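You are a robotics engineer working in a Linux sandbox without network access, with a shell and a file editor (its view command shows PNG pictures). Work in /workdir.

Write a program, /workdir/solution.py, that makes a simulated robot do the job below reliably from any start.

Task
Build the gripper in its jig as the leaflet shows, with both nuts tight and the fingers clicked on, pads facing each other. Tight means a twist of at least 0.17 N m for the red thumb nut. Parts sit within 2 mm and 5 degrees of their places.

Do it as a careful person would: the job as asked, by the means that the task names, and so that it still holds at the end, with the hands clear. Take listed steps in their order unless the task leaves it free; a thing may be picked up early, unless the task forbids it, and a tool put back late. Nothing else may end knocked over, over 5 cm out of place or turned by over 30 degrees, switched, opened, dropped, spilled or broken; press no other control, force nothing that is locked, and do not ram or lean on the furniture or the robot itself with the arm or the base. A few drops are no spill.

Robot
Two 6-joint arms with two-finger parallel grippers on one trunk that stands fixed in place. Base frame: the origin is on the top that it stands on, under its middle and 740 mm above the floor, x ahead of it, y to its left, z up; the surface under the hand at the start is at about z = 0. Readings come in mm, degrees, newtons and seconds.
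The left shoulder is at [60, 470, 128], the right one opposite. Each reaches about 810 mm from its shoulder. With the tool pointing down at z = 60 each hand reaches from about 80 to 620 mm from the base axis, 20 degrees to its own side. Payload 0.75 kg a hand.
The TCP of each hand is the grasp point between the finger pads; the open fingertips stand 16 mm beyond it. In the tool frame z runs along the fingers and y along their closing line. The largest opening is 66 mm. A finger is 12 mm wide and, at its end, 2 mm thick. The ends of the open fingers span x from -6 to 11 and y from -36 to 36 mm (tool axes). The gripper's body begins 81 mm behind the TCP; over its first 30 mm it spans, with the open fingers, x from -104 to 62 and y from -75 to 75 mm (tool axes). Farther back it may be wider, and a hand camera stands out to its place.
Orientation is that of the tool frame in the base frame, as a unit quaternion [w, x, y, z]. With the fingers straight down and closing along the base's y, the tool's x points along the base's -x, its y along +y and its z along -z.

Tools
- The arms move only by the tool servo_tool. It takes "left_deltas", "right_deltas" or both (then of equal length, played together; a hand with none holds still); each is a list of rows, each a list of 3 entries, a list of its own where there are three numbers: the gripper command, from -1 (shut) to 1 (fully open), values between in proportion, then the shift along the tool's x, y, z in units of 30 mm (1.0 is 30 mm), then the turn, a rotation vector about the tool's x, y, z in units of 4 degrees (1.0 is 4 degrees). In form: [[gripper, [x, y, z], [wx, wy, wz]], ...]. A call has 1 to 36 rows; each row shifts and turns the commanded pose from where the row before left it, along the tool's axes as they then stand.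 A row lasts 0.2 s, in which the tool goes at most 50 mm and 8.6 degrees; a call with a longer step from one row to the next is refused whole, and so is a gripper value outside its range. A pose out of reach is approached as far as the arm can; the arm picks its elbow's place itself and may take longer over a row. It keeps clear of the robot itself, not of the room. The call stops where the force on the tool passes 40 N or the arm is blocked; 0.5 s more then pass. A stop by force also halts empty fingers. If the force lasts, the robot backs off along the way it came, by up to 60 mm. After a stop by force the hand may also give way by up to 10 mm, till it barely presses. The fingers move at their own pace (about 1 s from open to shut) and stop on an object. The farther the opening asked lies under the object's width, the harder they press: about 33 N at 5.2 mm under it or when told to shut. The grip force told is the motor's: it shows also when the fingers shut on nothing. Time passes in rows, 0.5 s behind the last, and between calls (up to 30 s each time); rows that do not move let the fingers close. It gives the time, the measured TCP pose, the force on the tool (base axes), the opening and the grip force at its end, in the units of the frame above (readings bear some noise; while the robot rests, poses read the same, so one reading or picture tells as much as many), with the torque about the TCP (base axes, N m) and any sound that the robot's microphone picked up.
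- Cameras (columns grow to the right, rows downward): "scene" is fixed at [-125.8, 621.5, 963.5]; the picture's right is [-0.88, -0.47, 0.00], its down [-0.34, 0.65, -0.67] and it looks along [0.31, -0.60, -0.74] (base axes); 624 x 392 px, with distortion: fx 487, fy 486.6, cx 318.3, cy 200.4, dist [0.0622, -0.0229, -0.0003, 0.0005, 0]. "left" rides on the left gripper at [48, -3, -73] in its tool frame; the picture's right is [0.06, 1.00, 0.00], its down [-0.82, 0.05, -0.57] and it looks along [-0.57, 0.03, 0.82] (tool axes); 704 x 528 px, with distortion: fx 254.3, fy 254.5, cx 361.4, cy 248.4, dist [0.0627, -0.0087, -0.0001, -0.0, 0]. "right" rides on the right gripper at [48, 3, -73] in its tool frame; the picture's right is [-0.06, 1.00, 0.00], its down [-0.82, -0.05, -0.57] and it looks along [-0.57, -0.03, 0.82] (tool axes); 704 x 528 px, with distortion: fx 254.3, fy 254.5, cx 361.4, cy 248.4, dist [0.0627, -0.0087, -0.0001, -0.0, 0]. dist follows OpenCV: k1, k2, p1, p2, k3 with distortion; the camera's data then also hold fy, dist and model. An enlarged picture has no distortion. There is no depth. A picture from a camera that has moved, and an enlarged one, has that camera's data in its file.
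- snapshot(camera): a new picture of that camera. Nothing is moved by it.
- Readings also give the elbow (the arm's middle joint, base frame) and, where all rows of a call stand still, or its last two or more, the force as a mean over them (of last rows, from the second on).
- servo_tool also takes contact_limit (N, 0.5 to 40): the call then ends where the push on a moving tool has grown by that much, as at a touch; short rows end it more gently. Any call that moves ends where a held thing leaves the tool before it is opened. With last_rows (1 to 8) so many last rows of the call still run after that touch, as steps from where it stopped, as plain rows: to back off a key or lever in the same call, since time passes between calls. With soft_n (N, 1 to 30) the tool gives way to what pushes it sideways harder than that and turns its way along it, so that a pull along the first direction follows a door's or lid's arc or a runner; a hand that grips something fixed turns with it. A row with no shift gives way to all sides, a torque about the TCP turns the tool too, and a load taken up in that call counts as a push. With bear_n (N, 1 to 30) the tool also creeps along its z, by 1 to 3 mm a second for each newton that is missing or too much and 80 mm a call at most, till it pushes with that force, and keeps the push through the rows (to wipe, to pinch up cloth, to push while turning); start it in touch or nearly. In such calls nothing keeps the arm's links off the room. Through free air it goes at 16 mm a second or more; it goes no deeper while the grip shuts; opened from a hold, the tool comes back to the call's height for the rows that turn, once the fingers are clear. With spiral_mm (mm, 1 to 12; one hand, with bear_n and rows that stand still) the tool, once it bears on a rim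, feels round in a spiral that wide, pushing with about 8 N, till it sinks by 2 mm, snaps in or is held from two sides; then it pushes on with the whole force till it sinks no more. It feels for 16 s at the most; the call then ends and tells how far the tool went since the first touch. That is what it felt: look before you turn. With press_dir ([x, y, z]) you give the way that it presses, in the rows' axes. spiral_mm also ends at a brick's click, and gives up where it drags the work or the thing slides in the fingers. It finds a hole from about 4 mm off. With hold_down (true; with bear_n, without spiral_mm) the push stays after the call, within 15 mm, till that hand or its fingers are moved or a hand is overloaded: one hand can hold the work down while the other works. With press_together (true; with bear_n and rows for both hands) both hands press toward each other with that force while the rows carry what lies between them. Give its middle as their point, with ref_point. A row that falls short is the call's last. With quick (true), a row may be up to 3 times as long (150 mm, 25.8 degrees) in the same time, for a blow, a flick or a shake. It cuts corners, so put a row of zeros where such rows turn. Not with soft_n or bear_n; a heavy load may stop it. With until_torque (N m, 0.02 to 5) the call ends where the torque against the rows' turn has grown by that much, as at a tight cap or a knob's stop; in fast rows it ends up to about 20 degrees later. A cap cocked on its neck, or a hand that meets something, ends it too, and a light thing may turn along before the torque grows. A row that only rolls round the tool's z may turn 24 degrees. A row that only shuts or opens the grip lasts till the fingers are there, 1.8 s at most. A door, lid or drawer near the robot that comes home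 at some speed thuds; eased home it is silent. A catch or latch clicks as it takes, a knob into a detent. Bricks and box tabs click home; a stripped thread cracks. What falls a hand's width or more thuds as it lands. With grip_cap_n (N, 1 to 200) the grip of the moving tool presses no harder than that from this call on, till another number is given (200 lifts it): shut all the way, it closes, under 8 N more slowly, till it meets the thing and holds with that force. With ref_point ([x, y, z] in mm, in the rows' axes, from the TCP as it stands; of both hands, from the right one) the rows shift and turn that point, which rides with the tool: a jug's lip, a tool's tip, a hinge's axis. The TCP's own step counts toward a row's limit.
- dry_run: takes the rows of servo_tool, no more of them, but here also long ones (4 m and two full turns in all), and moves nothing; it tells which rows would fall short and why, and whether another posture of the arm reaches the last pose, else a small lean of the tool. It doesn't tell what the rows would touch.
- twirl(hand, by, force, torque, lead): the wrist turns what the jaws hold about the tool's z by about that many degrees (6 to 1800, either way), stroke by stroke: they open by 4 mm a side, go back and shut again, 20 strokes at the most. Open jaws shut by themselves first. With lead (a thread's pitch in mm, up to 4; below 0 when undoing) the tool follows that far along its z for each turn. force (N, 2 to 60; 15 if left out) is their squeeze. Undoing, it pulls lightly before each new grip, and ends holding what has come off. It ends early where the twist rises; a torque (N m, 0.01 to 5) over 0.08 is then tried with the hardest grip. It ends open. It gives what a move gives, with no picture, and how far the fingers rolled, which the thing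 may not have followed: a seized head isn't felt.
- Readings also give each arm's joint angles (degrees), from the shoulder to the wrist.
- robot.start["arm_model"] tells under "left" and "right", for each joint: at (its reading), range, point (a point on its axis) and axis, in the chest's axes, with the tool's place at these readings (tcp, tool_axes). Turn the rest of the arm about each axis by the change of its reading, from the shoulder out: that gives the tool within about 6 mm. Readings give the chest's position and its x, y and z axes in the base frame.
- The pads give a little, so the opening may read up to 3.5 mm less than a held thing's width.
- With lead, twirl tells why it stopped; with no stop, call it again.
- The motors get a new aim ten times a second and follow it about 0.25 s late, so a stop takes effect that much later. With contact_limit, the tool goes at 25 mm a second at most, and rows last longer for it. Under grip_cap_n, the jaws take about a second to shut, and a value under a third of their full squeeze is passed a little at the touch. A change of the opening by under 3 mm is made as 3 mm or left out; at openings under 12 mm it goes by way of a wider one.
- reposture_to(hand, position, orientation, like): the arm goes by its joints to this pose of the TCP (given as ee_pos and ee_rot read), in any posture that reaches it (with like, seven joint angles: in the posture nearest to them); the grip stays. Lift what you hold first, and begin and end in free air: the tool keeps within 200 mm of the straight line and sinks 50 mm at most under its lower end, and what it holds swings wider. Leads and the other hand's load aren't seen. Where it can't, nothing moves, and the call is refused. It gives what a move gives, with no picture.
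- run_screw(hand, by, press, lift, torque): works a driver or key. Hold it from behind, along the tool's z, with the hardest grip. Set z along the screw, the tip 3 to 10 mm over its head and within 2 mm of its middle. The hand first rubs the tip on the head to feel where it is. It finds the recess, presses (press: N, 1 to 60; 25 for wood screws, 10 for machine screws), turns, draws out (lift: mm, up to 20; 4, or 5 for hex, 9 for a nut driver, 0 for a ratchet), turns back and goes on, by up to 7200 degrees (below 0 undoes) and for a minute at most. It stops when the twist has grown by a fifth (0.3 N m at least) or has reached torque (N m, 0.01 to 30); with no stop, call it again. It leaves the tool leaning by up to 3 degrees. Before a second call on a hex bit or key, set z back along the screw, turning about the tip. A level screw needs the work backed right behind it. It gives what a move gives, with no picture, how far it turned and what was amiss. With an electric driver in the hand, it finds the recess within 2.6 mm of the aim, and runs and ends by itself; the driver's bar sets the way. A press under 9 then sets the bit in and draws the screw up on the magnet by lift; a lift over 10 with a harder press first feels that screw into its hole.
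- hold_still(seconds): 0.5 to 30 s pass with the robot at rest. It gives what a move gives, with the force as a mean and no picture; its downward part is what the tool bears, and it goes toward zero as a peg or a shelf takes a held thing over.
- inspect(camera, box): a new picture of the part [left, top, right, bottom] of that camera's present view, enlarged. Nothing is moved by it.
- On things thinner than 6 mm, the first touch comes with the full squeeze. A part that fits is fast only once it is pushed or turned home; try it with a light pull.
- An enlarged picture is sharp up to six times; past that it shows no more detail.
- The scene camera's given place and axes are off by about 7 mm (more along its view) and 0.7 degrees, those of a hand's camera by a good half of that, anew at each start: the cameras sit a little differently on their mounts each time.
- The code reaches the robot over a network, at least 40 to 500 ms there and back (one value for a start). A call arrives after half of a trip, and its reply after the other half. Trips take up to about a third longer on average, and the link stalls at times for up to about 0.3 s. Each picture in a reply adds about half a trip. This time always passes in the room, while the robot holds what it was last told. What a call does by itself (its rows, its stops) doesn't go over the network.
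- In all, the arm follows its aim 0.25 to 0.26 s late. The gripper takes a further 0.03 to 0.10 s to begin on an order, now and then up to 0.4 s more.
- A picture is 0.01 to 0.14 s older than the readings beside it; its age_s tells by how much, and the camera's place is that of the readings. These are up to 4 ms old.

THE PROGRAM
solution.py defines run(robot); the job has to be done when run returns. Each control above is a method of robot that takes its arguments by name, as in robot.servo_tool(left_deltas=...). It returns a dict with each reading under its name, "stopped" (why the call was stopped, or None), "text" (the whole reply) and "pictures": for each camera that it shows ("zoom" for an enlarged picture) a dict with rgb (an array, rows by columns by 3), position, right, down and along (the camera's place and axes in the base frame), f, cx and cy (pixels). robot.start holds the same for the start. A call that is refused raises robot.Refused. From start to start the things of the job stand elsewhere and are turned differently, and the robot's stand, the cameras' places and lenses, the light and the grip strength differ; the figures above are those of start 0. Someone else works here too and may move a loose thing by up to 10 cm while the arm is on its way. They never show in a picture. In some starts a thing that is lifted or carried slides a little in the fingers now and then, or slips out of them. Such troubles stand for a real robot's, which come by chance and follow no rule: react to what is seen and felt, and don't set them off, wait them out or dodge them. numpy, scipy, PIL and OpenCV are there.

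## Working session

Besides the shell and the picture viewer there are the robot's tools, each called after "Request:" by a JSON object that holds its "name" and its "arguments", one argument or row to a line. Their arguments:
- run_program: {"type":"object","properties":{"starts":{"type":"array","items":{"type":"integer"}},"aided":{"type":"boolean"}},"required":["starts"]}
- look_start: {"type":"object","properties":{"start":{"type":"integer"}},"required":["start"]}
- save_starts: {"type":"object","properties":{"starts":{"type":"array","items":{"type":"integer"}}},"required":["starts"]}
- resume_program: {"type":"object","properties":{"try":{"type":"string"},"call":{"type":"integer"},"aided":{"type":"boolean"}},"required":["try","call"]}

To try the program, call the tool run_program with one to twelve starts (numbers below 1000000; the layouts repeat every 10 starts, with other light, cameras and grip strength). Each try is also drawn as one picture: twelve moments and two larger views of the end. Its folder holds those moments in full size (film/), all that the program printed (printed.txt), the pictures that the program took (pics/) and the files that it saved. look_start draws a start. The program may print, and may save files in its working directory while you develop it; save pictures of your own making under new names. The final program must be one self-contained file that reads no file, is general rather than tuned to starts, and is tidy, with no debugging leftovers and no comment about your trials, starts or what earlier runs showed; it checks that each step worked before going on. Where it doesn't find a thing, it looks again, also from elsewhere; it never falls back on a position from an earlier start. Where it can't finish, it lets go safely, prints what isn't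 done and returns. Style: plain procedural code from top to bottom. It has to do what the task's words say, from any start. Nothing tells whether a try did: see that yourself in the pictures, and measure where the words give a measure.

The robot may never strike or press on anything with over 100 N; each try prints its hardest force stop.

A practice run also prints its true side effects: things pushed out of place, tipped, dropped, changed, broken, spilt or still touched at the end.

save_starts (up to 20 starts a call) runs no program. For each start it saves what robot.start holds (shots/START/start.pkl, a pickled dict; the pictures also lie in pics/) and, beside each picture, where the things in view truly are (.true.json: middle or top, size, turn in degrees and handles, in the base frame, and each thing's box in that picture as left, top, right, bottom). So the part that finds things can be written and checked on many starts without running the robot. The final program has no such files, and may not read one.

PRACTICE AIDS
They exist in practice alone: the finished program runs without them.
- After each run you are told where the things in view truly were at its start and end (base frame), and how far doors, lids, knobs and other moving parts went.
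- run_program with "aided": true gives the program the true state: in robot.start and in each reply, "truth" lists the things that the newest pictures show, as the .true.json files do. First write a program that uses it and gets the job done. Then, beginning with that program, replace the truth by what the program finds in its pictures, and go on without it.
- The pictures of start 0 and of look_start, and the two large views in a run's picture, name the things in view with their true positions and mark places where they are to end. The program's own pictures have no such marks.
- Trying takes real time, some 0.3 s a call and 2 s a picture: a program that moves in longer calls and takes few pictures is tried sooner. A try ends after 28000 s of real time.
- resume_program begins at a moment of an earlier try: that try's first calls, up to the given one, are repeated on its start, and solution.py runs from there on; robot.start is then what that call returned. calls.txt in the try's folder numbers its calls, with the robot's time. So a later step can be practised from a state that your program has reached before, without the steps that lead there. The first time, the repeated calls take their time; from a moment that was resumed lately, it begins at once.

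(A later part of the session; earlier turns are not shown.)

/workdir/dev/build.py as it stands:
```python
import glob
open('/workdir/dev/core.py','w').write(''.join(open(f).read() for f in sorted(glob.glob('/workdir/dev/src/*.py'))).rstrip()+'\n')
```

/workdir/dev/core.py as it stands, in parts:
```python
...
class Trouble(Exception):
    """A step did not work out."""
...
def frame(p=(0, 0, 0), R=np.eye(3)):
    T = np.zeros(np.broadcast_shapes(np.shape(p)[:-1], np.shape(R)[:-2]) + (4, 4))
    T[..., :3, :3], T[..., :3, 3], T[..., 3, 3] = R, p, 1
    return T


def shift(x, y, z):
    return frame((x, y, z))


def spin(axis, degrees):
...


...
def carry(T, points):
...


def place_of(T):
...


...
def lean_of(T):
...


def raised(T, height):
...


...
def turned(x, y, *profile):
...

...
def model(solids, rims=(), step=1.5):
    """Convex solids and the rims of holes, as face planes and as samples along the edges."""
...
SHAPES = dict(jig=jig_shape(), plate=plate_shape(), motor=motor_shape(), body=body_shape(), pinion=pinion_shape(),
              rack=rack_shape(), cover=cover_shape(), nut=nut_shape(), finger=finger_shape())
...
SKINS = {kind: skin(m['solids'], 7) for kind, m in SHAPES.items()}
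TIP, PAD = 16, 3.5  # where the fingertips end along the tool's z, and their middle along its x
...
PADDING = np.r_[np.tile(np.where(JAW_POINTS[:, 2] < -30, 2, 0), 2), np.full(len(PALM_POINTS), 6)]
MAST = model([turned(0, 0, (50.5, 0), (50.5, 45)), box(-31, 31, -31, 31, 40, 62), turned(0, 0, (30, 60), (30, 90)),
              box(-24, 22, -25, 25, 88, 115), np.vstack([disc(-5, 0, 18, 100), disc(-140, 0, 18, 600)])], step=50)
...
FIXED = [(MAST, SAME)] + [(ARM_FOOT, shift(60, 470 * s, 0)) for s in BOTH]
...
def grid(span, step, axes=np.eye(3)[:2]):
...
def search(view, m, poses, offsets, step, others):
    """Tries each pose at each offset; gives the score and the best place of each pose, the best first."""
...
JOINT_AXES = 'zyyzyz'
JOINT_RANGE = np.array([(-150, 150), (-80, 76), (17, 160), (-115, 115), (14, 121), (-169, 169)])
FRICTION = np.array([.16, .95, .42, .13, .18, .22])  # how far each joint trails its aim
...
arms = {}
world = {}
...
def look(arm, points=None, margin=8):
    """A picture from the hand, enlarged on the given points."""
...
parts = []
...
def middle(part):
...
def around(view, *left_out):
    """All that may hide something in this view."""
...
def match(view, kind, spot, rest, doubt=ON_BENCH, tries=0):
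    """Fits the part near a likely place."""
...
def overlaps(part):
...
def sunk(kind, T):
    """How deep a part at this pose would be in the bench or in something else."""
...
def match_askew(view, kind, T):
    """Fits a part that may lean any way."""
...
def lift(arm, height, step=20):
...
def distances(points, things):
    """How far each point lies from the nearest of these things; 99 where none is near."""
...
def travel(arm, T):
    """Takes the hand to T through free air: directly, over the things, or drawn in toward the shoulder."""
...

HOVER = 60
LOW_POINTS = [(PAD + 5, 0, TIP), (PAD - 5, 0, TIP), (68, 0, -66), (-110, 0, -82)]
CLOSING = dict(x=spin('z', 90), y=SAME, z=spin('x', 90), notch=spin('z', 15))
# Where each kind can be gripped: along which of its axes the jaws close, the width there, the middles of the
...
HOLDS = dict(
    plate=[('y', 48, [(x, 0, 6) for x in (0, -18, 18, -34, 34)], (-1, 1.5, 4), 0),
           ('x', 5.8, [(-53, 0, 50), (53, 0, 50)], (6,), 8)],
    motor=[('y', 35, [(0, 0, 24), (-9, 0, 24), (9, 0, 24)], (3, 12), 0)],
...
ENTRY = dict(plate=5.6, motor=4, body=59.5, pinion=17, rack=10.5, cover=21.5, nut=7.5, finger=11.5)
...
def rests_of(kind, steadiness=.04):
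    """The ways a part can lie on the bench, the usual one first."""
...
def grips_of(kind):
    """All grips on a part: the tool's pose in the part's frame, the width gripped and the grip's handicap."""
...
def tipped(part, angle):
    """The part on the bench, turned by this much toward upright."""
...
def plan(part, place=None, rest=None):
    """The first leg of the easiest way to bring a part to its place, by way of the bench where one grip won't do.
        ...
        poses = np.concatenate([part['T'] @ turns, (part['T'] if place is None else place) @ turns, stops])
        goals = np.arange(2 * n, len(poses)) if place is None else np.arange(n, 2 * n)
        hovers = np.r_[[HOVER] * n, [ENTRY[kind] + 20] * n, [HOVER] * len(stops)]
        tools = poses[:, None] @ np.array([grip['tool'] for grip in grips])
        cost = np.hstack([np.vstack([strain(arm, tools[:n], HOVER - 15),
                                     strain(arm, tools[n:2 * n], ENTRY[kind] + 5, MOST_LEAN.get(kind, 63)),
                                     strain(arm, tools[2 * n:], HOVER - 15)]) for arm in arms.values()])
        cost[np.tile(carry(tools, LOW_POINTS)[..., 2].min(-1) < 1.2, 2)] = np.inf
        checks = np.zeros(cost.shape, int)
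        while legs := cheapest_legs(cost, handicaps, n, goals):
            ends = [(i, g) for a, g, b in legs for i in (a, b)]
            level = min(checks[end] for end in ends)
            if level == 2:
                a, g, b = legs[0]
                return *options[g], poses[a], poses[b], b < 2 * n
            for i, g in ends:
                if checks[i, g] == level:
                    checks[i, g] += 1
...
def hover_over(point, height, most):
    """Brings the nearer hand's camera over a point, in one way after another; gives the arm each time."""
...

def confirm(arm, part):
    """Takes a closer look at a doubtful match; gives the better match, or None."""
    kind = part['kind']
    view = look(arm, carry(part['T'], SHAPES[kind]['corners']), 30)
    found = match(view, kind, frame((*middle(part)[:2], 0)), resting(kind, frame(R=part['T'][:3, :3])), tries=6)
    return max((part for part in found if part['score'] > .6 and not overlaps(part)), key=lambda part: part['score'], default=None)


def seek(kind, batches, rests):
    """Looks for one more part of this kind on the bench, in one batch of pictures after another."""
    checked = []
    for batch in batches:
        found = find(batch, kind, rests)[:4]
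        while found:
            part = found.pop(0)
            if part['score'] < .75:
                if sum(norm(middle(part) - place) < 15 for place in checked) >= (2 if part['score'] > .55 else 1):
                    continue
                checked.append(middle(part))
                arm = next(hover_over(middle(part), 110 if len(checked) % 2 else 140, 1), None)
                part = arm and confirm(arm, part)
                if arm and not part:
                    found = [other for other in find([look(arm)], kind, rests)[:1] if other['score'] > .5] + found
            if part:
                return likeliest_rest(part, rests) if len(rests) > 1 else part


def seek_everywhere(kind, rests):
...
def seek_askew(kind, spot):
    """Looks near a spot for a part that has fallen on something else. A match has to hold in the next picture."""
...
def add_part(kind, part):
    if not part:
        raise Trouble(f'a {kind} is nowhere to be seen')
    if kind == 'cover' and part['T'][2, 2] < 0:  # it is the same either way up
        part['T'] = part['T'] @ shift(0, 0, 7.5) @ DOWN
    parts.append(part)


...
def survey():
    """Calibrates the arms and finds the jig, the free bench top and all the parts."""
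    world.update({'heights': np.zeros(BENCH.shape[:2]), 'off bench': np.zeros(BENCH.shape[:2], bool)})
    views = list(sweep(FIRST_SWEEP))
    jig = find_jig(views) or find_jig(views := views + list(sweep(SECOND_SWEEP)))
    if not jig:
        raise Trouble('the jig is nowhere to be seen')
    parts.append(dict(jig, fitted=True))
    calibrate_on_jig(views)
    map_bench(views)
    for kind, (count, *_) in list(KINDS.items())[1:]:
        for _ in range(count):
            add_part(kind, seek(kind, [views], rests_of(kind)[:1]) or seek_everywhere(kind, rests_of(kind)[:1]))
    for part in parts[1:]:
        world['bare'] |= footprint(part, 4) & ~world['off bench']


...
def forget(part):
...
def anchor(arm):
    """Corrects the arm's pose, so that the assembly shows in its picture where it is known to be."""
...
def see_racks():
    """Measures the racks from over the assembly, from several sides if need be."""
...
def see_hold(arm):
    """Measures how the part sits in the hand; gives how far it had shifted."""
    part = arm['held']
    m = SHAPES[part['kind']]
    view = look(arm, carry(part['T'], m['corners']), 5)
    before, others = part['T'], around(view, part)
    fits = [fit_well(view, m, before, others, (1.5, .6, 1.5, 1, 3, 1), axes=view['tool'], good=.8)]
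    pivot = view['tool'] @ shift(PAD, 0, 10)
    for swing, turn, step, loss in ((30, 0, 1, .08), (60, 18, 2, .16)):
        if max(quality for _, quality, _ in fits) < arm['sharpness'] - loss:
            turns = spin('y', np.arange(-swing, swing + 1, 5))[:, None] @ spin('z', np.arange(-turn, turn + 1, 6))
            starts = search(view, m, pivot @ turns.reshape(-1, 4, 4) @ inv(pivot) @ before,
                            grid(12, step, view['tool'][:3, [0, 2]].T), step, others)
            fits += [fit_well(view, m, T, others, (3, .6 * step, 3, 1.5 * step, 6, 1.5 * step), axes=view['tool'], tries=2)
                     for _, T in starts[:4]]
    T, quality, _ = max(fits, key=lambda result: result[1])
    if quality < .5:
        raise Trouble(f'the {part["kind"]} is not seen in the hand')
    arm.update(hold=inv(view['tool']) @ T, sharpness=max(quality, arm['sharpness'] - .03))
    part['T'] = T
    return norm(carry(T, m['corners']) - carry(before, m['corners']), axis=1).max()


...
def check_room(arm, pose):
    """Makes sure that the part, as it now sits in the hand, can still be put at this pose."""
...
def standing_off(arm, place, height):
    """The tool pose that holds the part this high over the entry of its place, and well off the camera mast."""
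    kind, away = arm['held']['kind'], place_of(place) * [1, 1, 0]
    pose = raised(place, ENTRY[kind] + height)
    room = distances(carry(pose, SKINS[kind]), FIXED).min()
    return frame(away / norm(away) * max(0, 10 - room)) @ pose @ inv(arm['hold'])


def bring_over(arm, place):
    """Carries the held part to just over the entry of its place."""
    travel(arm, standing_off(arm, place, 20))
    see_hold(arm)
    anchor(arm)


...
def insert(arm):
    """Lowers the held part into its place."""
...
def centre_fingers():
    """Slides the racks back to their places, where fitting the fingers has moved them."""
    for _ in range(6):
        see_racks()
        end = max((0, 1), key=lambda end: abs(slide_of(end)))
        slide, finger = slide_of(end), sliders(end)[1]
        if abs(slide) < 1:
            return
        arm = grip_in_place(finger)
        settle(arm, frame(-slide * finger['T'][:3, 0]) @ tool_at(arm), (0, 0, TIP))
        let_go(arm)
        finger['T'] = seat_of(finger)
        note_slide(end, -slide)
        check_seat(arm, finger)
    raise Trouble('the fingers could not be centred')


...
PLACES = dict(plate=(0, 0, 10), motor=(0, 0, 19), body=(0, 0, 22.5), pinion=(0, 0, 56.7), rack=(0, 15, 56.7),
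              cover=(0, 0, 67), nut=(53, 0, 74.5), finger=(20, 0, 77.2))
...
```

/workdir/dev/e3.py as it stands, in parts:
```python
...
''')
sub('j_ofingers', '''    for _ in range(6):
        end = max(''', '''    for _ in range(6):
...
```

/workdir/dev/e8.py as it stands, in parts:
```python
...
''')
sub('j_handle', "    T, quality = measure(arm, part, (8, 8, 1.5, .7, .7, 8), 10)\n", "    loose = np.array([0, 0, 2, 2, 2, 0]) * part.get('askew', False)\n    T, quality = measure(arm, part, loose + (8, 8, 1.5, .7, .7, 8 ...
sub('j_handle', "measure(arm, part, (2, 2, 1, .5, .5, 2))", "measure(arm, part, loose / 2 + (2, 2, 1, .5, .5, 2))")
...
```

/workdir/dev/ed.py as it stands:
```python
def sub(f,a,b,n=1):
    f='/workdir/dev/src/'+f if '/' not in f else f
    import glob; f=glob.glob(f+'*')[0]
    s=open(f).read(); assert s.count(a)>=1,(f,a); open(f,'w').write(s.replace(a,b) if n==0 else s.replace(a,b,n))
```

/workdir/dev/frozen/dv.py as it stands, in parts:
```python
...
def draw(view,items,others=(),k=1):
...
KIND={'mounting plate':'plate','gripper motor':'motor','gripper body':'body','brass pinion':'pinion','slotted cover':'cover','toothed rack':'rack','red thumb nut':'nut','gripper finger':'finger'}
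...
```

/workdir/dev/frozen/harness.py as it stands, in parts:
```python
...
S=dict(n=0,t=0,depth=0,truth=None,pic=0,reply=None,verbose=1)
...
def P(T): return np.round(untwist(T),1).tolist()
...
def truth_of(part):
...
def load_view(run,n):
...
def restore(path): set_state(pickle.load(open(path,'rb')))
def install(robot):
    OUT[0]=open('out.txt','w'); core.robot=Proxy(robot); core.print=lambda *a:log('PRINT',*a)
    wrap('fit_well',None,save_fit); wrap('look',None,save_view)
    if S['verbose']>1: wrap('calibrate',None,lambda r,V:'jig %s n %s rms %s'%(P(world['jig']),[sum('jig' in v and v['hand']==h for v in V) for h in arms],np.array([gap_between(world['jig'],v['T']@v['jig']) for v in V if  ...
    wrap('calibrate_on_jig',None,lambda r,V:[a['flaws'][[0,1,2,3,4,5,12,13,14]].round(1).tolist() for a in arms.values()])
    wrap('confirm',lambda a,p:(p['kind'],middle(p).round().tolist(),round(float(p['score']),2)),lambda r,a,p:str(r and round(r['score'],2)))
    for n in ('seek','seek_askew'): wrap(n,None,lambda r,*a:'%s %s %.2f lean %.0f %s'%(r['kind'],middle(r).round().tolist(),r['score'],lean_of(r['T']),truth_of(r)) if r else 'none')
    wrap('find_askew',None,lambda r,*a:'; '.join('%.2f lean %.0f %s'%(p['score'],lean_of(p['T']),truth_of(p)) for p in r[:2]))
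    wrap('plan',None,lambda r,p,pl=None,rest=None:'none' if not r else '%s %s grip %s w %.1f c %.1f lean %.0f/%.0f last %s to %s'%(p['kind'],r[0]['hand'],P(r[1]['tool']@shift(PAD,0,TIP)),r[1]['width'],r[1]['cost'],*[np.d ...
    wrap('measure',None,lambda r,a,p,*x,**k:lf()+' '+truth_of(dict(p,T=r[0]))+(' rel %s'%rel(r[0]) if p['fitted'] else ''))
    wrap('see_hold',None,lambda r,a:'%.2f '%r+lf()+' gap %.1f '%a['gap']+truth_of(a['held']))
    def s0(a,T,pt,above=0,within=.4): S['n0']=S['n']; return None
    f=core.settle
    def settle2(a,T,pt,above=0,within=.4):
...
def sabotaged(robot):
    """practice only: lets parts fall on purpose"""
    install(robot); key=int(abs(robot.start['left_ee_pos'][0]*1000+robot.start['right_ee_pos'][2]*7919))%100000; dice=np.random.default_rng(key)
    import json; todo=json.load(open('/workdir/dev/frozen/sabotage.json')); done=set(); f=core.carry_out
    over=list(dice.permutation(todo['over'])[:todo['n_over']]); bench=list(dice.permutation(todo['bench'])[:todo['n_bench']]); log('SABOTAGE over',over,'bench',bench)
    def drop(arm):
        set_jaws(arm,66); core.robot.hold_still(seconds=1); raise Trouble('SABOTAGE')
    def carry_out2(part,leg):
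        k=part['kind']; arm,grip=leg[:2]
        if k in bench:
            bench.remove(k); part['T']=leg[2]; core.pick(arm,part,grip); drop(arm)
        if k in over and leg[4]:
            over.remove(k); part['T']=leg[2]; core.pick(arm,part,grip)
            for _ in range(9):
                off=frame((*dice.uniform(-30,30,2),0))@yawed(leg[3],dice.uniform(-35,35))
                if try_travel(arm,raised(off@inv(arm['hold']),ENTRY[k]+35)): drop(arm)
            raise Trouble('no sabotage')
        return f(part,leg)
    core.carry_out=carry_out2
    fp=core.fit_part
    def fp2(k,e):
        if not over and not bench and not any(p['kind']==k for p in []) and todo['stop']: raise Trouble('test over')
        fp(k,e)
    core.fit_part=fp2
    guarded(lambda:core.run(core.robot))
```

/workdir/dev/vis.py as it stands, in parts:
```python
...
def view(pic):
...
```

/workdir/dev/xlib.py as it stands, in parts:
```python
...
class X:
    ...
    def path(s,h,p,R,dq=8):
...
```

```bash
cd /workdir/dev; rm -rf src_ctx8; cp -r src src_ctx8; cat > /tmp/e1.py <<'EOF'
import sys; sys.path.insert(0,'/workdir/dev')
from ed import sub
# 1. stop above the mast's foot
sub('j_handle', '''    kind, away = arm['held']['kind'], place_of(place) * [1, 1, 0]
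    pose = raised(place, ENTRY[kind] + height)
    room = distances(carry(pose, SKINS[kind]), FIXED).min()
    return frame(away / norm(away) * max(0, 10 - room)) @ pose @ inv(arm['hold'])


def bring_over(arm, place):
    """Carries the held part to just over the entry of its place."""
    travel(arm, standing_off(arm, place, 20))
    see_hold(arm)
    anchor(arm)
''', '''    entry, away = raised(place, ENTRY[arm['held']['kind']]), place_of(place) * [1, 1, 0]
    return frame(away / norm(away) * max(0, 12 - room_by_mast(arm, entry))) @ raised(entry, height) @ inv(arm['hold'])


def room_by_mast(arm, pose):
    return distances(carry(pose, SKINS[arm['held']['kind']]), FIXED).min()


def bring_over(arm, place):
    """Carries the held part to over the entry of its place. Beside the mast it stops above the mast's foot, as it
    may have swung on the way."""
    entry = raised(place, ENTRY[arm['held']['kind']])
    height = max(20, MAST_FOOT + 22 - entry[2, 3]) if room_by_mast(arm, entry) < 25 else 20
    for _ in range(3):
        travel(arm, standing_off(arm, place, height))
        if see_hold(arm) < 4:
            break
        check_room(arm, place)
    anchor(arm)
''')
sub('b_', "MAST = model([turned(0, 0, (50.5, 0), (50.5, 45)),", "MAST_FOOT = 45\nMAST = model([turned(0, 0, (50.5, 0), (50.5, MAST_FOOT)),")
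# 2. the stud grip
sub('h_', """    plate=[('y', 48, [(x, 0, 6) for x in (0, -18, 18, -34, 34)], (-1, 1.5, 4), 0),
           ('x', 5.8, [(-53, 0, 50), (53, 0, 50)], (6,), 8)],""", """    plate=[('y', 48, [(x, 0, 6) for x in (0, -18, 18, -34, 34)], (-1, 1.5, 4), 0),
           ('x', STUD, [(-53, 0, 50), (53, 0, 50)], (6,), 8), ('z', 12.5, [(x, 18, 6.25) for x in (0, -30, 30)], (6,), 5)],""")
sub('h_', "HOVER = 60\n", "HOVER = 60\nSTUD = 5.8  # the width of the plate's studs; they are round, so a leaning plate spins about them\n")
sub('h_', """        checks = np.zeros(cost.shape, int)
""", """        cost += 40 * np.outer(lean_of(poses) > 20, [grip['width'] == STUD for _, grip in options])
        checks = np.zeros(cost.shape, int)
""")
sub('j_handle', """    pivot = view['tool'] @ shift(PAD, 0, 10)
    for swing, turn, step, loss in ((30, 0, 1, .08), (60, 18, 2, .16)):
        if max(quality for _, quality, _ in fits) < arm['sharpness'] - loss:
            turns = spin('y', np.arange(-swing, swing + 1, 5))[:, None] @ spin('z', np.arange(-turn, turn + 1, 6))
            starts = search(view, m, pivot @ turns.reshape(-1, 4, 4) @ inv(pivot) @ before,
                            grid(12, step, view['tool'][:3, [0, 2]].T), step, others)
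""", """    pivot = view['tool'] @ shift(PAD, 0, 10)
    axle, most = (frame(place_of(pivot), before[:3, :3]), 180) if arm['width'] == STUD else (pivot, 18)
    for swing, turn, step, loss in ((30, 0, 1, .08), (60, most, 2, .16)):
        if max(quality for _, quality, _ in fits) < arm['sharpness'] - loss:
            swings = pivot @ spin('y', np.arange(-swing, swing + 1, 5)) @ inv(pivot)
            turns = axle @ spin('z', np.arange(-turn, turn + 1, 6)) @ inv(axle)
            starts = search(view, m, (swings[:, None] @ turns).reshape(-1, 4, 4) @ before,
                            grid(12, step, view['tool'][:3, [0, 2]].T), step, others)
""")
# 3. a fallen part may lean a little
sub('i_', '''def confirm(arm, part):
    """Takes a closer look at a doubtful match; gives the better match, or None."""''', '''def confirm(arm, part, fallen):
    """Takes a closer look at a doubtful match; gives the better match, or None. A fallen part may lean on something."""''')
sub('i_', """    return max((part for part in found if part['score'] > .6 and not overlaps(part)), key=lambda part: part['score'], default=None)
""", """    leaning = [match_askew(view, kind, part['T']) for part in found] if fallen else []
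    found = [part for part in found + leaning if worth(part) > .6 and not overlaps(part)]
    return max(found, key=worth, default=None)


def worth(part):
    return part['score'] - .12 * part.get('askew', False)
""")
sub('i_', "part = arm and confirm(arm, part)", "part = arm and confirm(arm, part, len(rests) > 1)")
# 4.
sub('d_', "(17, 160)", "(27, 160)")
sub('j_handle', """    if quality < .5:
        raise Trouble(f'the {part["kind"]} has shifted')""", """    if quality < .5:
        lift(arm, HOVER, 12)
        forget(part)
        raise Trouble(f'the {part["kind"]} has shifted')""")
# 5. memory
sub('i_', "    parts.append(part)\n", "    parts.append(dict(part, view=None))\n")
sub('i_', "parts.append(dict(jig, fitted=True))", "add_part('jig', dict(jig, fitted=True))")
# 6.
sub('j_ofingers', "    for _ in range(6):\n        see_racks()", "    for allowed in (.7, .7, .8, .9, 1, 1.2, 1.4):\n        see_racks()")
sub('j_ofingers', "if abs(slide) < 1:", "if abs(slide) < allowed:")
EOF
python /tmp/e1.py; python build.py; sed -i "s/wrap('confirm',lambda a,p:(p\['kind'\],middle(p).round().tolist(),round(float(p\['score'\]),2)),lambda r,a,p:/wrap('confirm',lambda a,p,f:(p['kind'],middle(p).round().tolist(),round(float(p['score']),2)),lambda r,a,p,f:/" harness.py; grep -n "wrap('confirm'" harness.py; cat t39.py; echo ------; cat t40.py; echo -----; cat rehearse.py; grep -n "confirm" ../runs/038_start66/out.txt | cut -c1-120
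```

```text
83:    wrap('confirm',lambda a,p,f:(p['kind'],middle(p).round().tolist(),round(float(p['score']),2)),lambda r,a,p,f:str(r and round(r['score'],2)))
from harness import *
import glob
class R:
    def dry_run(s,**k): return dict(text='every row is in reach')
core.robot=R(); core.make_way=lambda a:None
for run,n,kind in (('41',487,'body'),('42',447,'pinion'),('44',582,'cover'),('49',564,'cover'),('48',1157,'finger')):
    if sys.argv[1:] and run not in sys.argv[1:]: continue
    r='036_start'+run; V=sorted(int(f[-8:-4]) for f in glob.glob('/workdir/runs/%s/views/*'%r)); nx=[v for v in V if v>n]
    if nx: rewind(r,nx[0],'/workdir/runs/%s/ck_survey.pkl'%r)
    else:
        restore('/workdir/runs/%s/ck_survey.pkl'%r); v=load_view(r,n); add_part(kind,find([v],kind,rests_of(kind))[0])
    for a in arms.values(): a['held']=None
    part=max((p for p in loose_parts() if p['kind']==kind),key=lambda p:abs(np.sin(np.radians(lean_of(p['T'])-lean_of(KINDS[kind][3])))))
    place=world['jig']@shift(*PLACES[kind]); print(run,kind,middle(part).round(),lean_of(part['T']).round(),len(grips_of(kind)))
    t=time.time(); leg=plan(part,place); print('  direct',leg and (leg[0]['hand'],leg[1]['width'],P(leg[3])),'%.0fs'%(time.time()-t))
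    for a in () if leg else (90,78,66,30,0):
        t=time.time(); leg=plan(part,rest=tipped(part,a)); print('  ',a,leg and (leg[0]['hand'],leg[1]['width'],P(leg[3])),'%.0fs'%(time.time()-t))
        if leg: break
------
exec(open('t39.py').read().split("    place=")[0]+'''
    print(run,kind,P(part['T']))
    G=grips_of(kind); poses=part['T']@same_turns(kind); res=[]
    for arm in arms.values():
        tools=poses[:,None]@np.array([g['tool'] for g in G]); c=strain(arm,tools,HOVER-15); low=carry(tools,LOW_POINTS)[...,2].min(-1)
        for i,g in zip(*np.nonzero(np.isfinite(c))):
            q=joints_for(arm,raised(tools[i,g],HOVER*np.linspace(0,1,10)**2)); th,be=(r.min() for r in room_for(arm,q,opening(G[g]['width']),obstacles(part)))
            fx=room_for(arm,q,opening(G[g]['width']),FIXED)[0].min()
            res.append((round(min(th,be),1),round(th,1),round(be,1),round(fx,1),round(low[i,g],1),arm['hand'],G[g]['width'],round(180-lean_of(tools[i,g]))))
    print(len(res)); [print('   ',*r) for r in sorted(res,reverse=True)[:6]]
''')
-----
"""offline: plans the whole job on the surveyed layouts"""
from harness import *
core.robot_allows=lambda arm,path:room_for(arm,path,66,FIXED[:1])[0].min()>-99
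def lean(T): return np.degrees(np.arccos(-T[2,2].clip(-1,1)))
LOG=[]
def fake(part,leg):
    arm,grip,part['T'],target,last=leg
    r=[min(x.min() for x in room_for(arm,joints_for(arm,raised(T@grip['tool'],np.arange(0,60,6.))),opening(grip['width']),obstacles(part))[:1]) for T in (part['T'],target)]
    LOG.append('%s%s %s w%.0f x%.0f c%.0f lean%.0f/%.0f room%.0f/%.0f'%(part['kind'],'' if last else '>',arm['hand'][0],grip['width'],(grip['tool']@shift(PAD,0,TIP))[0,3],grip['cost'],lean(part['T']@grip['tool']),lean(target@grip['tool']),*r))
    part['T']=target; part['fitted']=bool(last)
core.carry_out=fake
def att(step,*a): step(*a)
core.attempt=att
def rehearse(steps=STEPS):
    LOG.clear()
    try:
        core.make_room(); LOG.append('|')
        for k,e in steps: core.fit_part(k,e)
    except Trouble as e: LOG.append('FAIL %s'%e)
    return '; '.join(LOG)
if __name__=='__main__':
    for run in sys.argv[1:]:
        t=time.time(); restore('/workdir/runs/%s/ck_survey.pkl'%run); print(run,P(world['jig'])[:2],rehearse(),'%.0fs'%(time.time()-t),flush=True)
11:70 163s   confirm ('rack', [165.0, -346.0, 16.0], 0.74)
12:71 163s   confirm -> 0.8 
14:73 178s   confirm ('rack', [274.0, -86.0, 16.0], 0.72)
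15:74 178s   confirm -> 0.88 
36:128 399s   confirm ('plate', [-189.0, 202.0, 15.0], 0.42)
37:129 399s   confirm -> None 
38:134 419s   confirm ('plate', [-147.0, 110.0, 24.0], 0.38)
39:135 419s   confirm -> None 
40:142 459s   confirm ('plate', [234.0, 42.0, 15.0], 0.61)
41:143 459s   confirm -> None 
86:235 861s   confirm ('plate', [43.0, -110.0, 36.0], 0.6)
87:236 861s   confirm -> None 
88:239 884s   confirm ('plate', [35.0, -105.0, 24.0], 0.39)
89:240 884s   confirm -> None 
96:283 1175s   confirm ('plate', [42.0, -119.0, 36.0], 0.57)
97:284 1175s   confirm -> None 
98:287 1200s   confirm ('plate', [14.0, -115.0, 15.0], 0.39)
99:288 1200s   confirm -> None 
100:298 1262s   confirm ('plate', [42.0, -117.0, 36.0], 0.58)
101:299 1262s   confirm -> None 
102:308 1320s   confirm ('plate', [60.0, -107.0, 24.0], 0.35)
103:309 1320s   confirm -> None cpu 3
104:321 1386s   confirm ('plate', [39.0, -101.0, 36.0], 0.42)
105:322 1386s   confirm -> None 
106:328 1431s   confirm ('plate', [42.0, -101.0, 36.0], 0.63)
107:329 1431s   confirm -> None 
```

```bash
cd /workdir/dev; export OPENBLAS_NUM_THREADS=1; cat > t44.py <<'EOF'
from harness import *
r='038_start66'; restore('/workdir/runs/%s/ck_survey.pkl'%r)
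for n,spot in ((236,(43,-110)),(284,(42,-119)),(299,(42,-117)),(329,(42,-101)),(129,(-189,202)),(135,(-147,110)),(143,(234,42))):
    v=load_view(r,n); pv=load_view(r,n); core.look=lambda *a:v
    tr=[t for t in S['truth'] if KIND.get(t['name'])=='plate']
    best=[]
    for rest in rests_of('plate')[:1]:
      for yaw in (90,):
        p=dict(kind='plate',T=shift(*spot,0)@spin('z',yaw)@rest)
        t=time.time(); a=core.confirm(None,p,True)
        print(n,a and (round(a['score'],2),a.get('askew'),round(lean_of(a['T'])),truth_of(a)),'%.0fs'%(time.time()-t))
EOF
python t44.py; python rehearse.py 038_start60 038_start61 038_start62 038_start63 2>&1 | cut -c1-700 > /tmp/r1.txt & python rehearse.py 038_start65 038_start66 038_start67 038_start68 038_start69 037_start54 2>&1 | cut -c1-700; wait; cat /tmp/r1.txt
```

```text
236 None 3s
284 None 3s
299 None 2s
329 None 3s
129 None 2s
135 None 3s
143 None 2s
038_start65 [79.2, -0.0] |; plate r w48 x34 c3 lean24/24 room64/2; motor r w35 x1 c1 lean12/12 room25/8; body r w48 x36 c3 lean12/12 room23/4; pinion r w13 x0 c2 lean0/0 room30/6; rack r w7 x20 c2 lean12/12 room35/4; rack r w7 x20 c2 lean0/0 room49/5; cover l w48 x0 c2 lean0/0 room64/4; nut r w22 x4 c2 lean0/0 room25/7; nut l w22 x4 c2 lean0/0 room64/7; finger> r w18 x2 c1 lean7/7 room64/37; finger> r w18 x-2 c1 lean55/48 room64/64; finger r w18 x-2 c1 lean0/0 room64/19; finger> l w18 x-2 c1 lean55/48 room64/64; finger l w18 x-2 c1 lean0/0 room64/16 80s
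038_start66 [76.2, 2.6] |; plate r w6 x-53 c12 lean12/12 room61/28; motor r w35 x1 c1 lean12/12 room51/8; body l w48 x35 c3 lean24/24 room47/10; pinion r w13 x0 c2 lean0/0 room34/6; rack r w7 x20 c2 lean12/12 room47/4; rack r w7 x20 c2 lean0/0 room20/5; cover l w48 x-0 c2 lean12/12 room44/2; nut r w22 x4 c2 lean0/0 room64/7; nut l w22 x4 c2 lean0/0 room64/7; finger> r w18 x2 c1 lean5/5 room18/64; finger> r w18 x-2 c1 lean55/48 room64/64; finger l w18 x-2 c1 lean0/0 room64/17; finger> l w18 x-2 c1 lean43/60 room64/64; finger l w18 x-2 c1 lean0/0 room64/16 69s
038_start67 [73.7, -0.5] |; plate r w6 x-53 c12 lean12/12 room64/25; motor r w35 x1 c1 lean12/12 room59/8; body l w48 x35 c3 lean24/24 room29/7; pinion r w13 x0 c2 lean0/0 room64/5; rack r w7 x20 c2 lean12/12 room10/3; rack r w7 x20 c2 lean0/0 room15/5; cover l w48 x-36 c4 lean12/12 room64/3; nut l w22 x4 c2 lean0/0 room14/7; nut r w22 x4 c2 lean0/0 room64/7; finger> r w18 x-2 c1 lean55/48 room64/64; finger r w18 x-2 c1 lean0/0 room64/14; finger> l w18 x-2 c1 lean55/48 room64/64; finger l w18 x-2 c1 lean0/0 room64/14 69s
038_start68 [72.8, -1.2] |; plate l w6 x53 c12 lean12/12 room42/25; motor l w35 x1 c1 lean12/12 room64/8; body l w48 x-35 c3 lean24/24 room18/7; pinion r w13 x0 c2 lean0/0 room16/5; rack r w14 x20 c3 lean12/12 room22/4; rack r w7 x20 c2 lean0/0 room64/5; cover l w48 x36 c5 lean12/12 room36/4; nut r w22 x4 c2 lean0/0 room14/7; nut l w22 x4 c2 lean0/0 room64/7; finger> l w18 x2 c1 lean5/5 room64/64; finger> l w18 x-2 c1 lean55/48 room64/64; finger l w18 x-2 c1 lean0/0 room64/14; finger> r w18 x-2 c1 lean55/48 room64/64; finger r w18 x-2 c1 lean0/0 room64/11 93s
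038_start69 [175.0, -50.0] rack> l w7 x21 c1 lean24/24 room15/64; |; plate l w48 x0 c1 lean0/0 room44/6; motor l w35 x0 c1 lean0/0 room64/18; body r w48 x0 c0 lean0/0 room45/11; pinion r w13 x0 c2 lean0/0 room21/6; rack l w7 x20 c2 lean0/0 room64/5; rack l w7 x20 c2 lean12/12 room64/4; cover r w48 x0 c1 lean0/0 room27/4; nut r w22 x4 c2 lean0/0 room36/7; nut r w22 x4 c2 lean0/0 room12/7; finger> r w18 x2 c1 lean7/7 room30/64; finger> r w18 x-2 c1 lean55/48 room64/64; finger r w18 x-2 c1 lean0/0 room64/22; finger> l w18 x-2 c1 lean55/48 room64/64; finger l w18 x-1 c1 lean12/12 room64/11 64s
Traceback (most recent call last):
  File "/workdir/dev/rehearse.py", line 23, in <module>
    t=time.time(); restore('/workdir/runs/%s/ck_survey.pkl'%run); print(run,P(world['jig'])[:2],rehearse(),'%.0fs'%(time.time()-t),flush=True)
                   ~~~~~~~^^^^^^^^^^^^^^^^^^^^^^^^^^^^^^^^^^^^^^
  File "/workdir/dev/harness.py", line 77, in restore
    def restore(path): set_state(pickle.load(open(path,'rb')))
                                             ~~~~^^^^^^^^^^^
FileNotFoundError: [Errno 2] No such file or directory: '/workdir/runs/037_start54/ck_survey.pkl'
038_start60 [176.6, -49.6] |; plate l w48 x0 c1 lean0/0 room64/6; motor l w35 x0 c1 lean0/0 room64/18; body r w48 x0 c0 lean0/0 room32/11; pinion r w13 x0 c2 lean0/0 room11/6; rack r w7 x20 c2 lean0/0 room29/5; rack l w7 x20 c2 lean12/12 room64/4; cover r w48 x0 c2 lean0/0 room43/4; nut r w22 x4 c2 lean0/0 room9/7; nut r w22 x-4 c2 lean0/0 room64/7; finger> l w18 x2 c1 lean5/5 room20/64; finger> l w18 x-2 c1 lean55/48 room64/64; finger l w18 x-2 c1 lean12/12 room64/20; finger> r w18 x-2 c1 lean43/60 room64/64; finger r w18 x-2 c1 lean0/0 room64/11 75s
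038_start61 [174.6, -48.5] |; plate l w48 x0 c1 lean0/0 room23/5; motor r w35 x0 c1 lean0/0 room52/17; body r w48 x0 c0 lean0/0 room64/11; pinion r w13 x0 c2 lean0/0 room11/6; rack r w7 x20 c2 lean24/24 room1/3; rack l w7 x20 c2 lean12/12 room64/4; cover r w48 x0 c1 lean0/0 room9/4; nut l w22 x-4 c2 lean0/0 room21/7; nut> l w22 x-5 c2 lean12/12 room64/64; nut r w22 x-4 c2 lean0/0 room64/7; finger> r w18 x2 c1 lean5/5 room64/19; finger> r w18 x-2 c1 lean55/48 room64/64; finger r w18 x-2 c1 lean0/0 room64/21; finger> r w18 x-2 c1 lean43/60 room6/64; finger r w18 x-2 c1 lean0/0 room64/11 70s
038_start62 [76.8, 1.9] |; plate r w6 x-53 c12 lean12/12 room36/29; motor r w35 x1 c1 lean12/12 room36/8; body l w48 x35 c3 lean24/24 room64/10; pinion r w13 x0 c2 lean0/0 room36/6; rack l w14 x20 c3 lean12/12 room16/4; rack r w7 x20 c2 lean0/0 room64/5; cover l w48 x0 c2 lean12/12 room42/3; nut l w22 x-4 c2 lean0/0 room46/7; nut l w22 x-4 c2 lean0/0 room49/7; finger> l w18 x1 c1 lean5/5 room10/39; finger> l w18 x-2 c1 lean55/48 room64/64; finger l w18 x-2 c1 lean0/0 room64/16; finger> r w18 x2 c1 lean5/5 room64/64; finger> r w18 x-2 c1 lean55/48 room64/64; finger r w18 x-2 c1 lean0/0 room64/11 74s
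038_start63 [73.8, -1.1] |; plate r w6 x-53 c12 lean12/12 room44/25; motor r w35 x1 c1 lean12/12 room64/8; body l w48 x35 c3 lean24/24 room42/7; pinion r w13 x0 c2 lean0/0 room38/5; rack l w14 x20 c3 lean12/12 room64/4; rack r w7 x20 c2 lean0/0 room64/5; cover l w48 x36 c4 lean12/12 room61/3; nut l w22 x4 c2 lean0/0 room64/7; nut r w22 x-4 c2 lean0/0 room64/7; finger> l w32 x-2 c2 lean5/5 room6/61; finger> l w18 x-2 c1 lean55/48 room64/64; finger l w18 x-2 c1 lean0/0 room64/15; finger> l w18 x-2 c1 lean43/60 room64/64; finger r w18 x-2 c1 lean0/0 room64/11 80s
```

```bash
cd /workdir/dev; export OPENBLAS_NUM_THREADS=1; cat > t45.py <<'EOF'
from harness import *
r='038_start66'; restore('/workdir/runs/%s/ck_survey.pkl'%r); ims=[]
for n,spot in ((236,(43,-110)),(284,(42,-119)),(299,(42,-117)),(329,(42,-101))):
    v=load_view(r,n)
    tr=[t for t in S['truth'] if KIND.get(t['name'])=='plate']; print(n,[(t['centre'],t['yaw'],t['tilt']) for t in tr])
    f=match(v,'plate',shift(*spot,0)@spin('z',90),rests_of('plate')[0],tries=6)
    g=[match_askew(v,'plate',p['T']) for p in f]
    for p in f+g: print('  ',round(p['score'],2),P(p['T']),round(sunk('plate',p['T']),1),overlaps(p),truth_of(p))
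    ims.append(draw(v,[(SHAPES['plate'],g[0]['T'])],around(v)))
cv2.imwrite('/workdir/v/a.png',np.vstack([np.hstack(ims[:2]),np.hstack(ims[2:])]))
EOF
python t45.py
```

```text
236 [([43.0, -115.0, 47.0], -84.0, 10)]
   0.47 [41.7, -107.9, 0.1, 0.1, 0.1, 97.2] 4.2 False est-truth [ -1.2   7.1 -10.9] yaw -84.0 tilt 10
   0.54 [42.1, -108.5, 0.8, -3.2, 1.0, 97.5] 4.1 False est-truth [ -1.9   8.1 -10.3] yaw -84.0 tilt 10
284 [([43.0, -115.0, 47.0], -84.0, 10)]
   0.52 [42.1, -107.6, 0.3, 0.1, 0.1, 96.6] 4.2 False est-truth [ -0.8   7.4 -10.7] yaw -84.0 tilt 10
   0.53 [42.5, -107.3, 2.0, -0.2, -1.7, 96.6] 3.5 False est-truth [-1.3  7.  -9. ] yaw -84.0 tilt 10
299 [([43.0, -115.0, 47.0], -84.0, 10)]
   0.5 [41.9, -107.8, 0.5, -0.0, 0.0, 97.2] 4.4 False est-truth [ -1.1   7.2 -10.5] yaw -84.0 tilt 10
   0.54 [42.2, -108.1, 2.0, -0.6, 0.3, 97.3] 3.6 False est-truth [-1.   7.2 -9. ] yaw -84.0 tilt 10
329 [([43.0, -115.0, 47.0], -84.0, 10)]
   0.52 [41.7, -105.2, 0.2, 0.0, 0.2, 97.0] 5.3 False est-truth [ -1.2   9.9 -10.8] yaw -84.0 tilt 10
   0.52 [41.9, -105.7, 1.9, -0.3, 0.9, 97.0] 4.9 False est-truth [-0.9  9.8 -9.1] yaw -84.0 tilt 10
```

View /workdir/v/a.png

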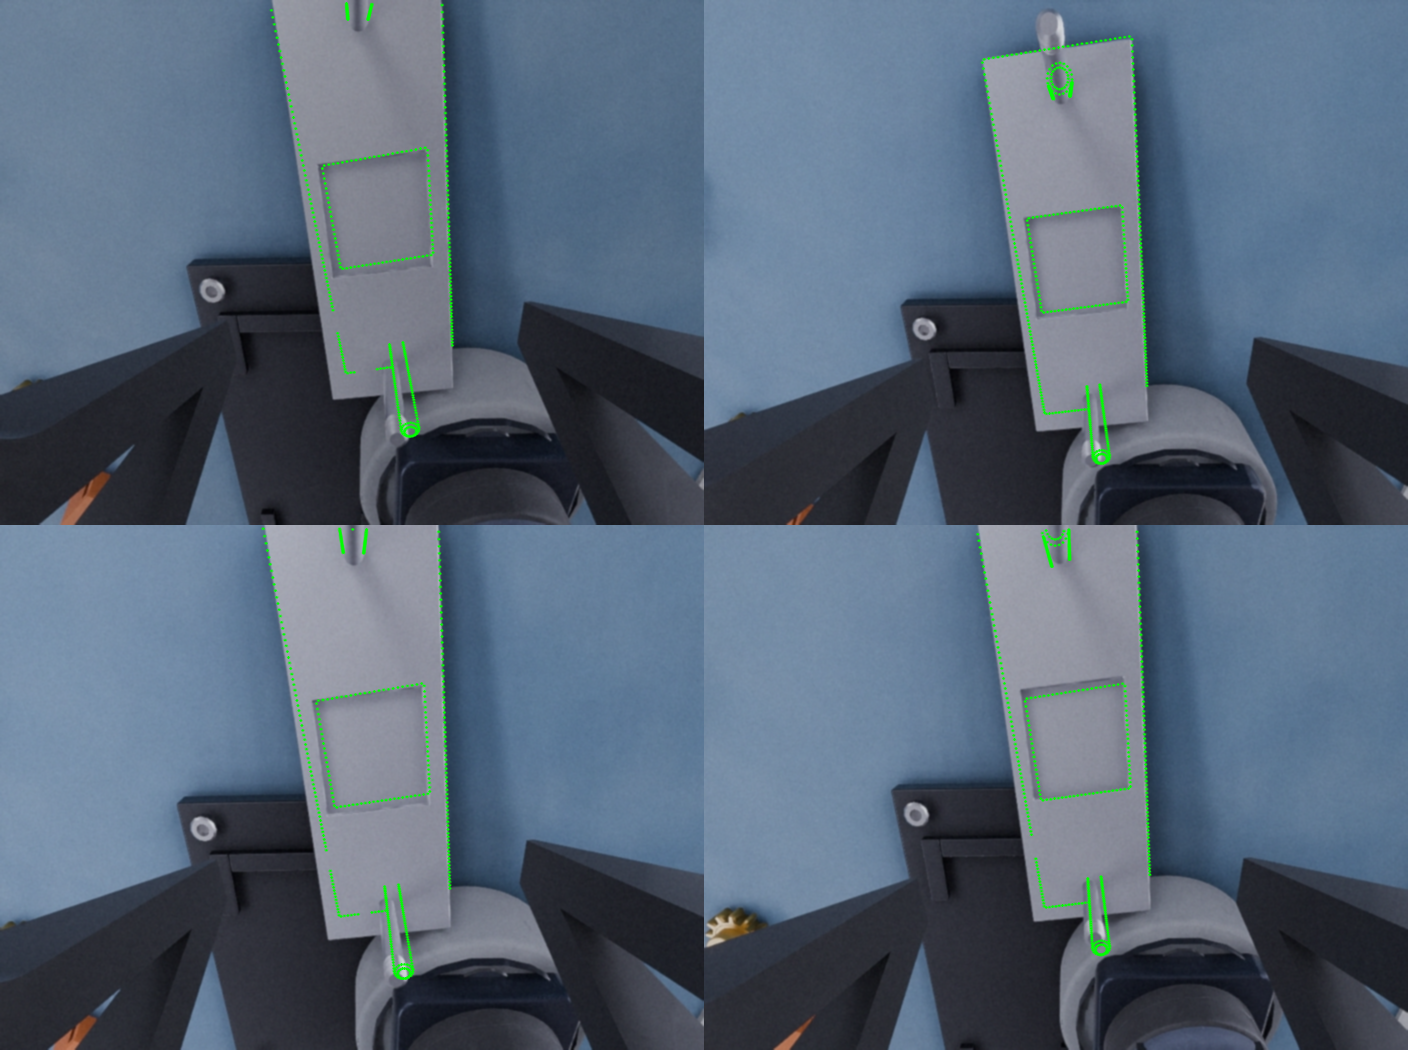

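```bash
cd /workdir/dev; export OPENBLAS_NUM_THREADS=1; cat > /tmp/e2.py <<'EOF'
import sys; sys.path.insert(0,'/workdir/dev')
from ed import sub
sub('i_', '''def confirm(arm, part, fallen):
    """Takes a closer look at a doubtful match; gives the better match, or None. A fallen part may lean on something."""''','''def confirm(arm, part):
    """Takes a closer look at a doubtful match; gives the better match, or None."""''')
sub('i_', """    leaning = [match_askew(view, kind, part['T']) for part in found] if fallen else []
    found = [part for part in found + leaning if worth(part) > .6 and not overlaps(part)]
    return max(found, key=worth, default=None)


def worth(part):
    return part['score'] - .12 * part.get('askew', False)
""","""    found = [part for part in found if part['score'] > .6 and not overlaps(part)]
    return max(found, key=lambda part: part['score'], default=None)
""")
sub('i_', "part = arm and confirm(arm, part, len(rests) > 1)","part = arm and confirm(arm, part)")
sub('k_', """            add_part(kind, seek(kind, ([look(arm)] for arm in hover_over(spot, 170, 2)), rests) or seek_askew(kind, spot)
                     or seek_everywhere(kind, rests) or seek_askew(kind, place_of(world['jig'])))
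""", """            nearby = ([look(arm)] for arm in hover_over(spot, 170, 2))
            part = seek(kind, nearby, rests) or seek_askew(kind, spot) or seek_everywhere(kind, rests)
            for spot in carry(world['jig'], [(0, 0, 0), (100, 0, 0), (-100, 0, 0)]):
                part = part or seek_askew(kind, spot)
            add_part(kind, part)
""")
EOF
python /tmp/e2.py; python build.py; sed -i "s/wrap('confirm',lambda a,p,f:(p\['kind'\],middle(p).round().tolist(),round(float(p\['score'\]),2)),lambda r,a,p,f:/wrap('confirm',lambda a,p:(p['kind'],middle(p).round().tolist(),round(float(p['score']),2)),lambda r,a,p:/" harness.py
cat > t46.py <<'EOF'
from harness import *
r='038_start66'; restore('/workdir/runs/%s/ck_survey.pkl'%r)
# spun plate in the hand
core.listen=lambda r:None
for n in (99,109,167,174,184,187):
    v=load_view(r,n); arm=arms[v['hand']]; core.look=lambda *a:v; t=time.time()
    try: d=core.see_hold(arm); print(n,'%.1f'%d,'sharp %.2f'%arm['sharpness'],truth_of(arm['held']),'%.0fs'%(time.time()-t))
    except Trouble as e: print(n,e)
EOF
python t46.py &
cat > t47.py <<'EOF'
from harness import *
core.robot_allows=lambda arm,path:True
print([round(lean_of(T)) for T in rests_of('plate')],len(grips_of('plate')))
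for run in ('038_start66','038_start60'):
  restore('/workdir/runs/%s/ck_survey.pkl'%run); part=[p for p in parts if p['kind']=='plate'][0]; spot=middle(part)*[1,1,0]; place=world['jig']@shift(*PLACES['plate'])
  for rest in rests_of('plate')[1:]:
    for yaw in (0,70):
        part['T']=frame(spot)@spin('z',yaw)@rest; t=time.time(); leg=plan(part,place); s='direct'
        for a in () if leg else (90,78,66,30,0):
            leg=plan(part,rest=tipped(part,a)); s=a
            if leg: break
        print(run,round(lean_of(rest)),yaw,s,leg and (leg[0]['hand'],leg[1]['width'],round(lean_of(leg[3])),leg[4]),'%.0fs'%(time.time()-t),flush=True)
EOF
python t47.py; wait
```

```text
[0, 90, 110] 890
038_start66 90 0 direct ('left', 5.8, 0, np.True_) 2s
038_start66 90 70 direct ('right', 5.8, 0, np.True_) 2s
038_start66 110 0 90 ('right', 5.8, 20, np.False_) 7s
038_start66 110 70 90 ('right', 5.8, 20, np.False_) 6s
038_start60 90 0 direct ('left', 5.8, 0, np.True_) 2s
038_start60 90 70 direct ('left', 5.8, 0, np.True_) 4s
038_start60 110 0 direct ('left', 5.8, 0, np.True_) 2s
038_start60 110 70 direct ('left', 12.5, 110, np.False_) 6s
99 30.5 sharp 0.90 est-truth [0.8 2.4 0.9] yaw -80.0 tilt 10 40s
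109 51.4 sharp 0.90 est-truth [ 1.1  2.8 -0. ] yaw -106.0 tilt 45 39s
167 249.2 sharp 0.87 est-truth [-29.7  96.9  48.1] yaw -57.0 tilt 38 29s
174 216.6 sharp 0.84 est-truth [ 67.9   6.2 -12.4] yaw -133.0 tilt 2 29s
184 15.7 sharp 0.81 est-truth [ 40.1 109.  -20. ] yaw -115.0 tilt 12 23s
187 21.7 sharp 0.78 est-truth [ 48.4 110.6  -9.5] yaw -115.0 tilt 12 2s
```

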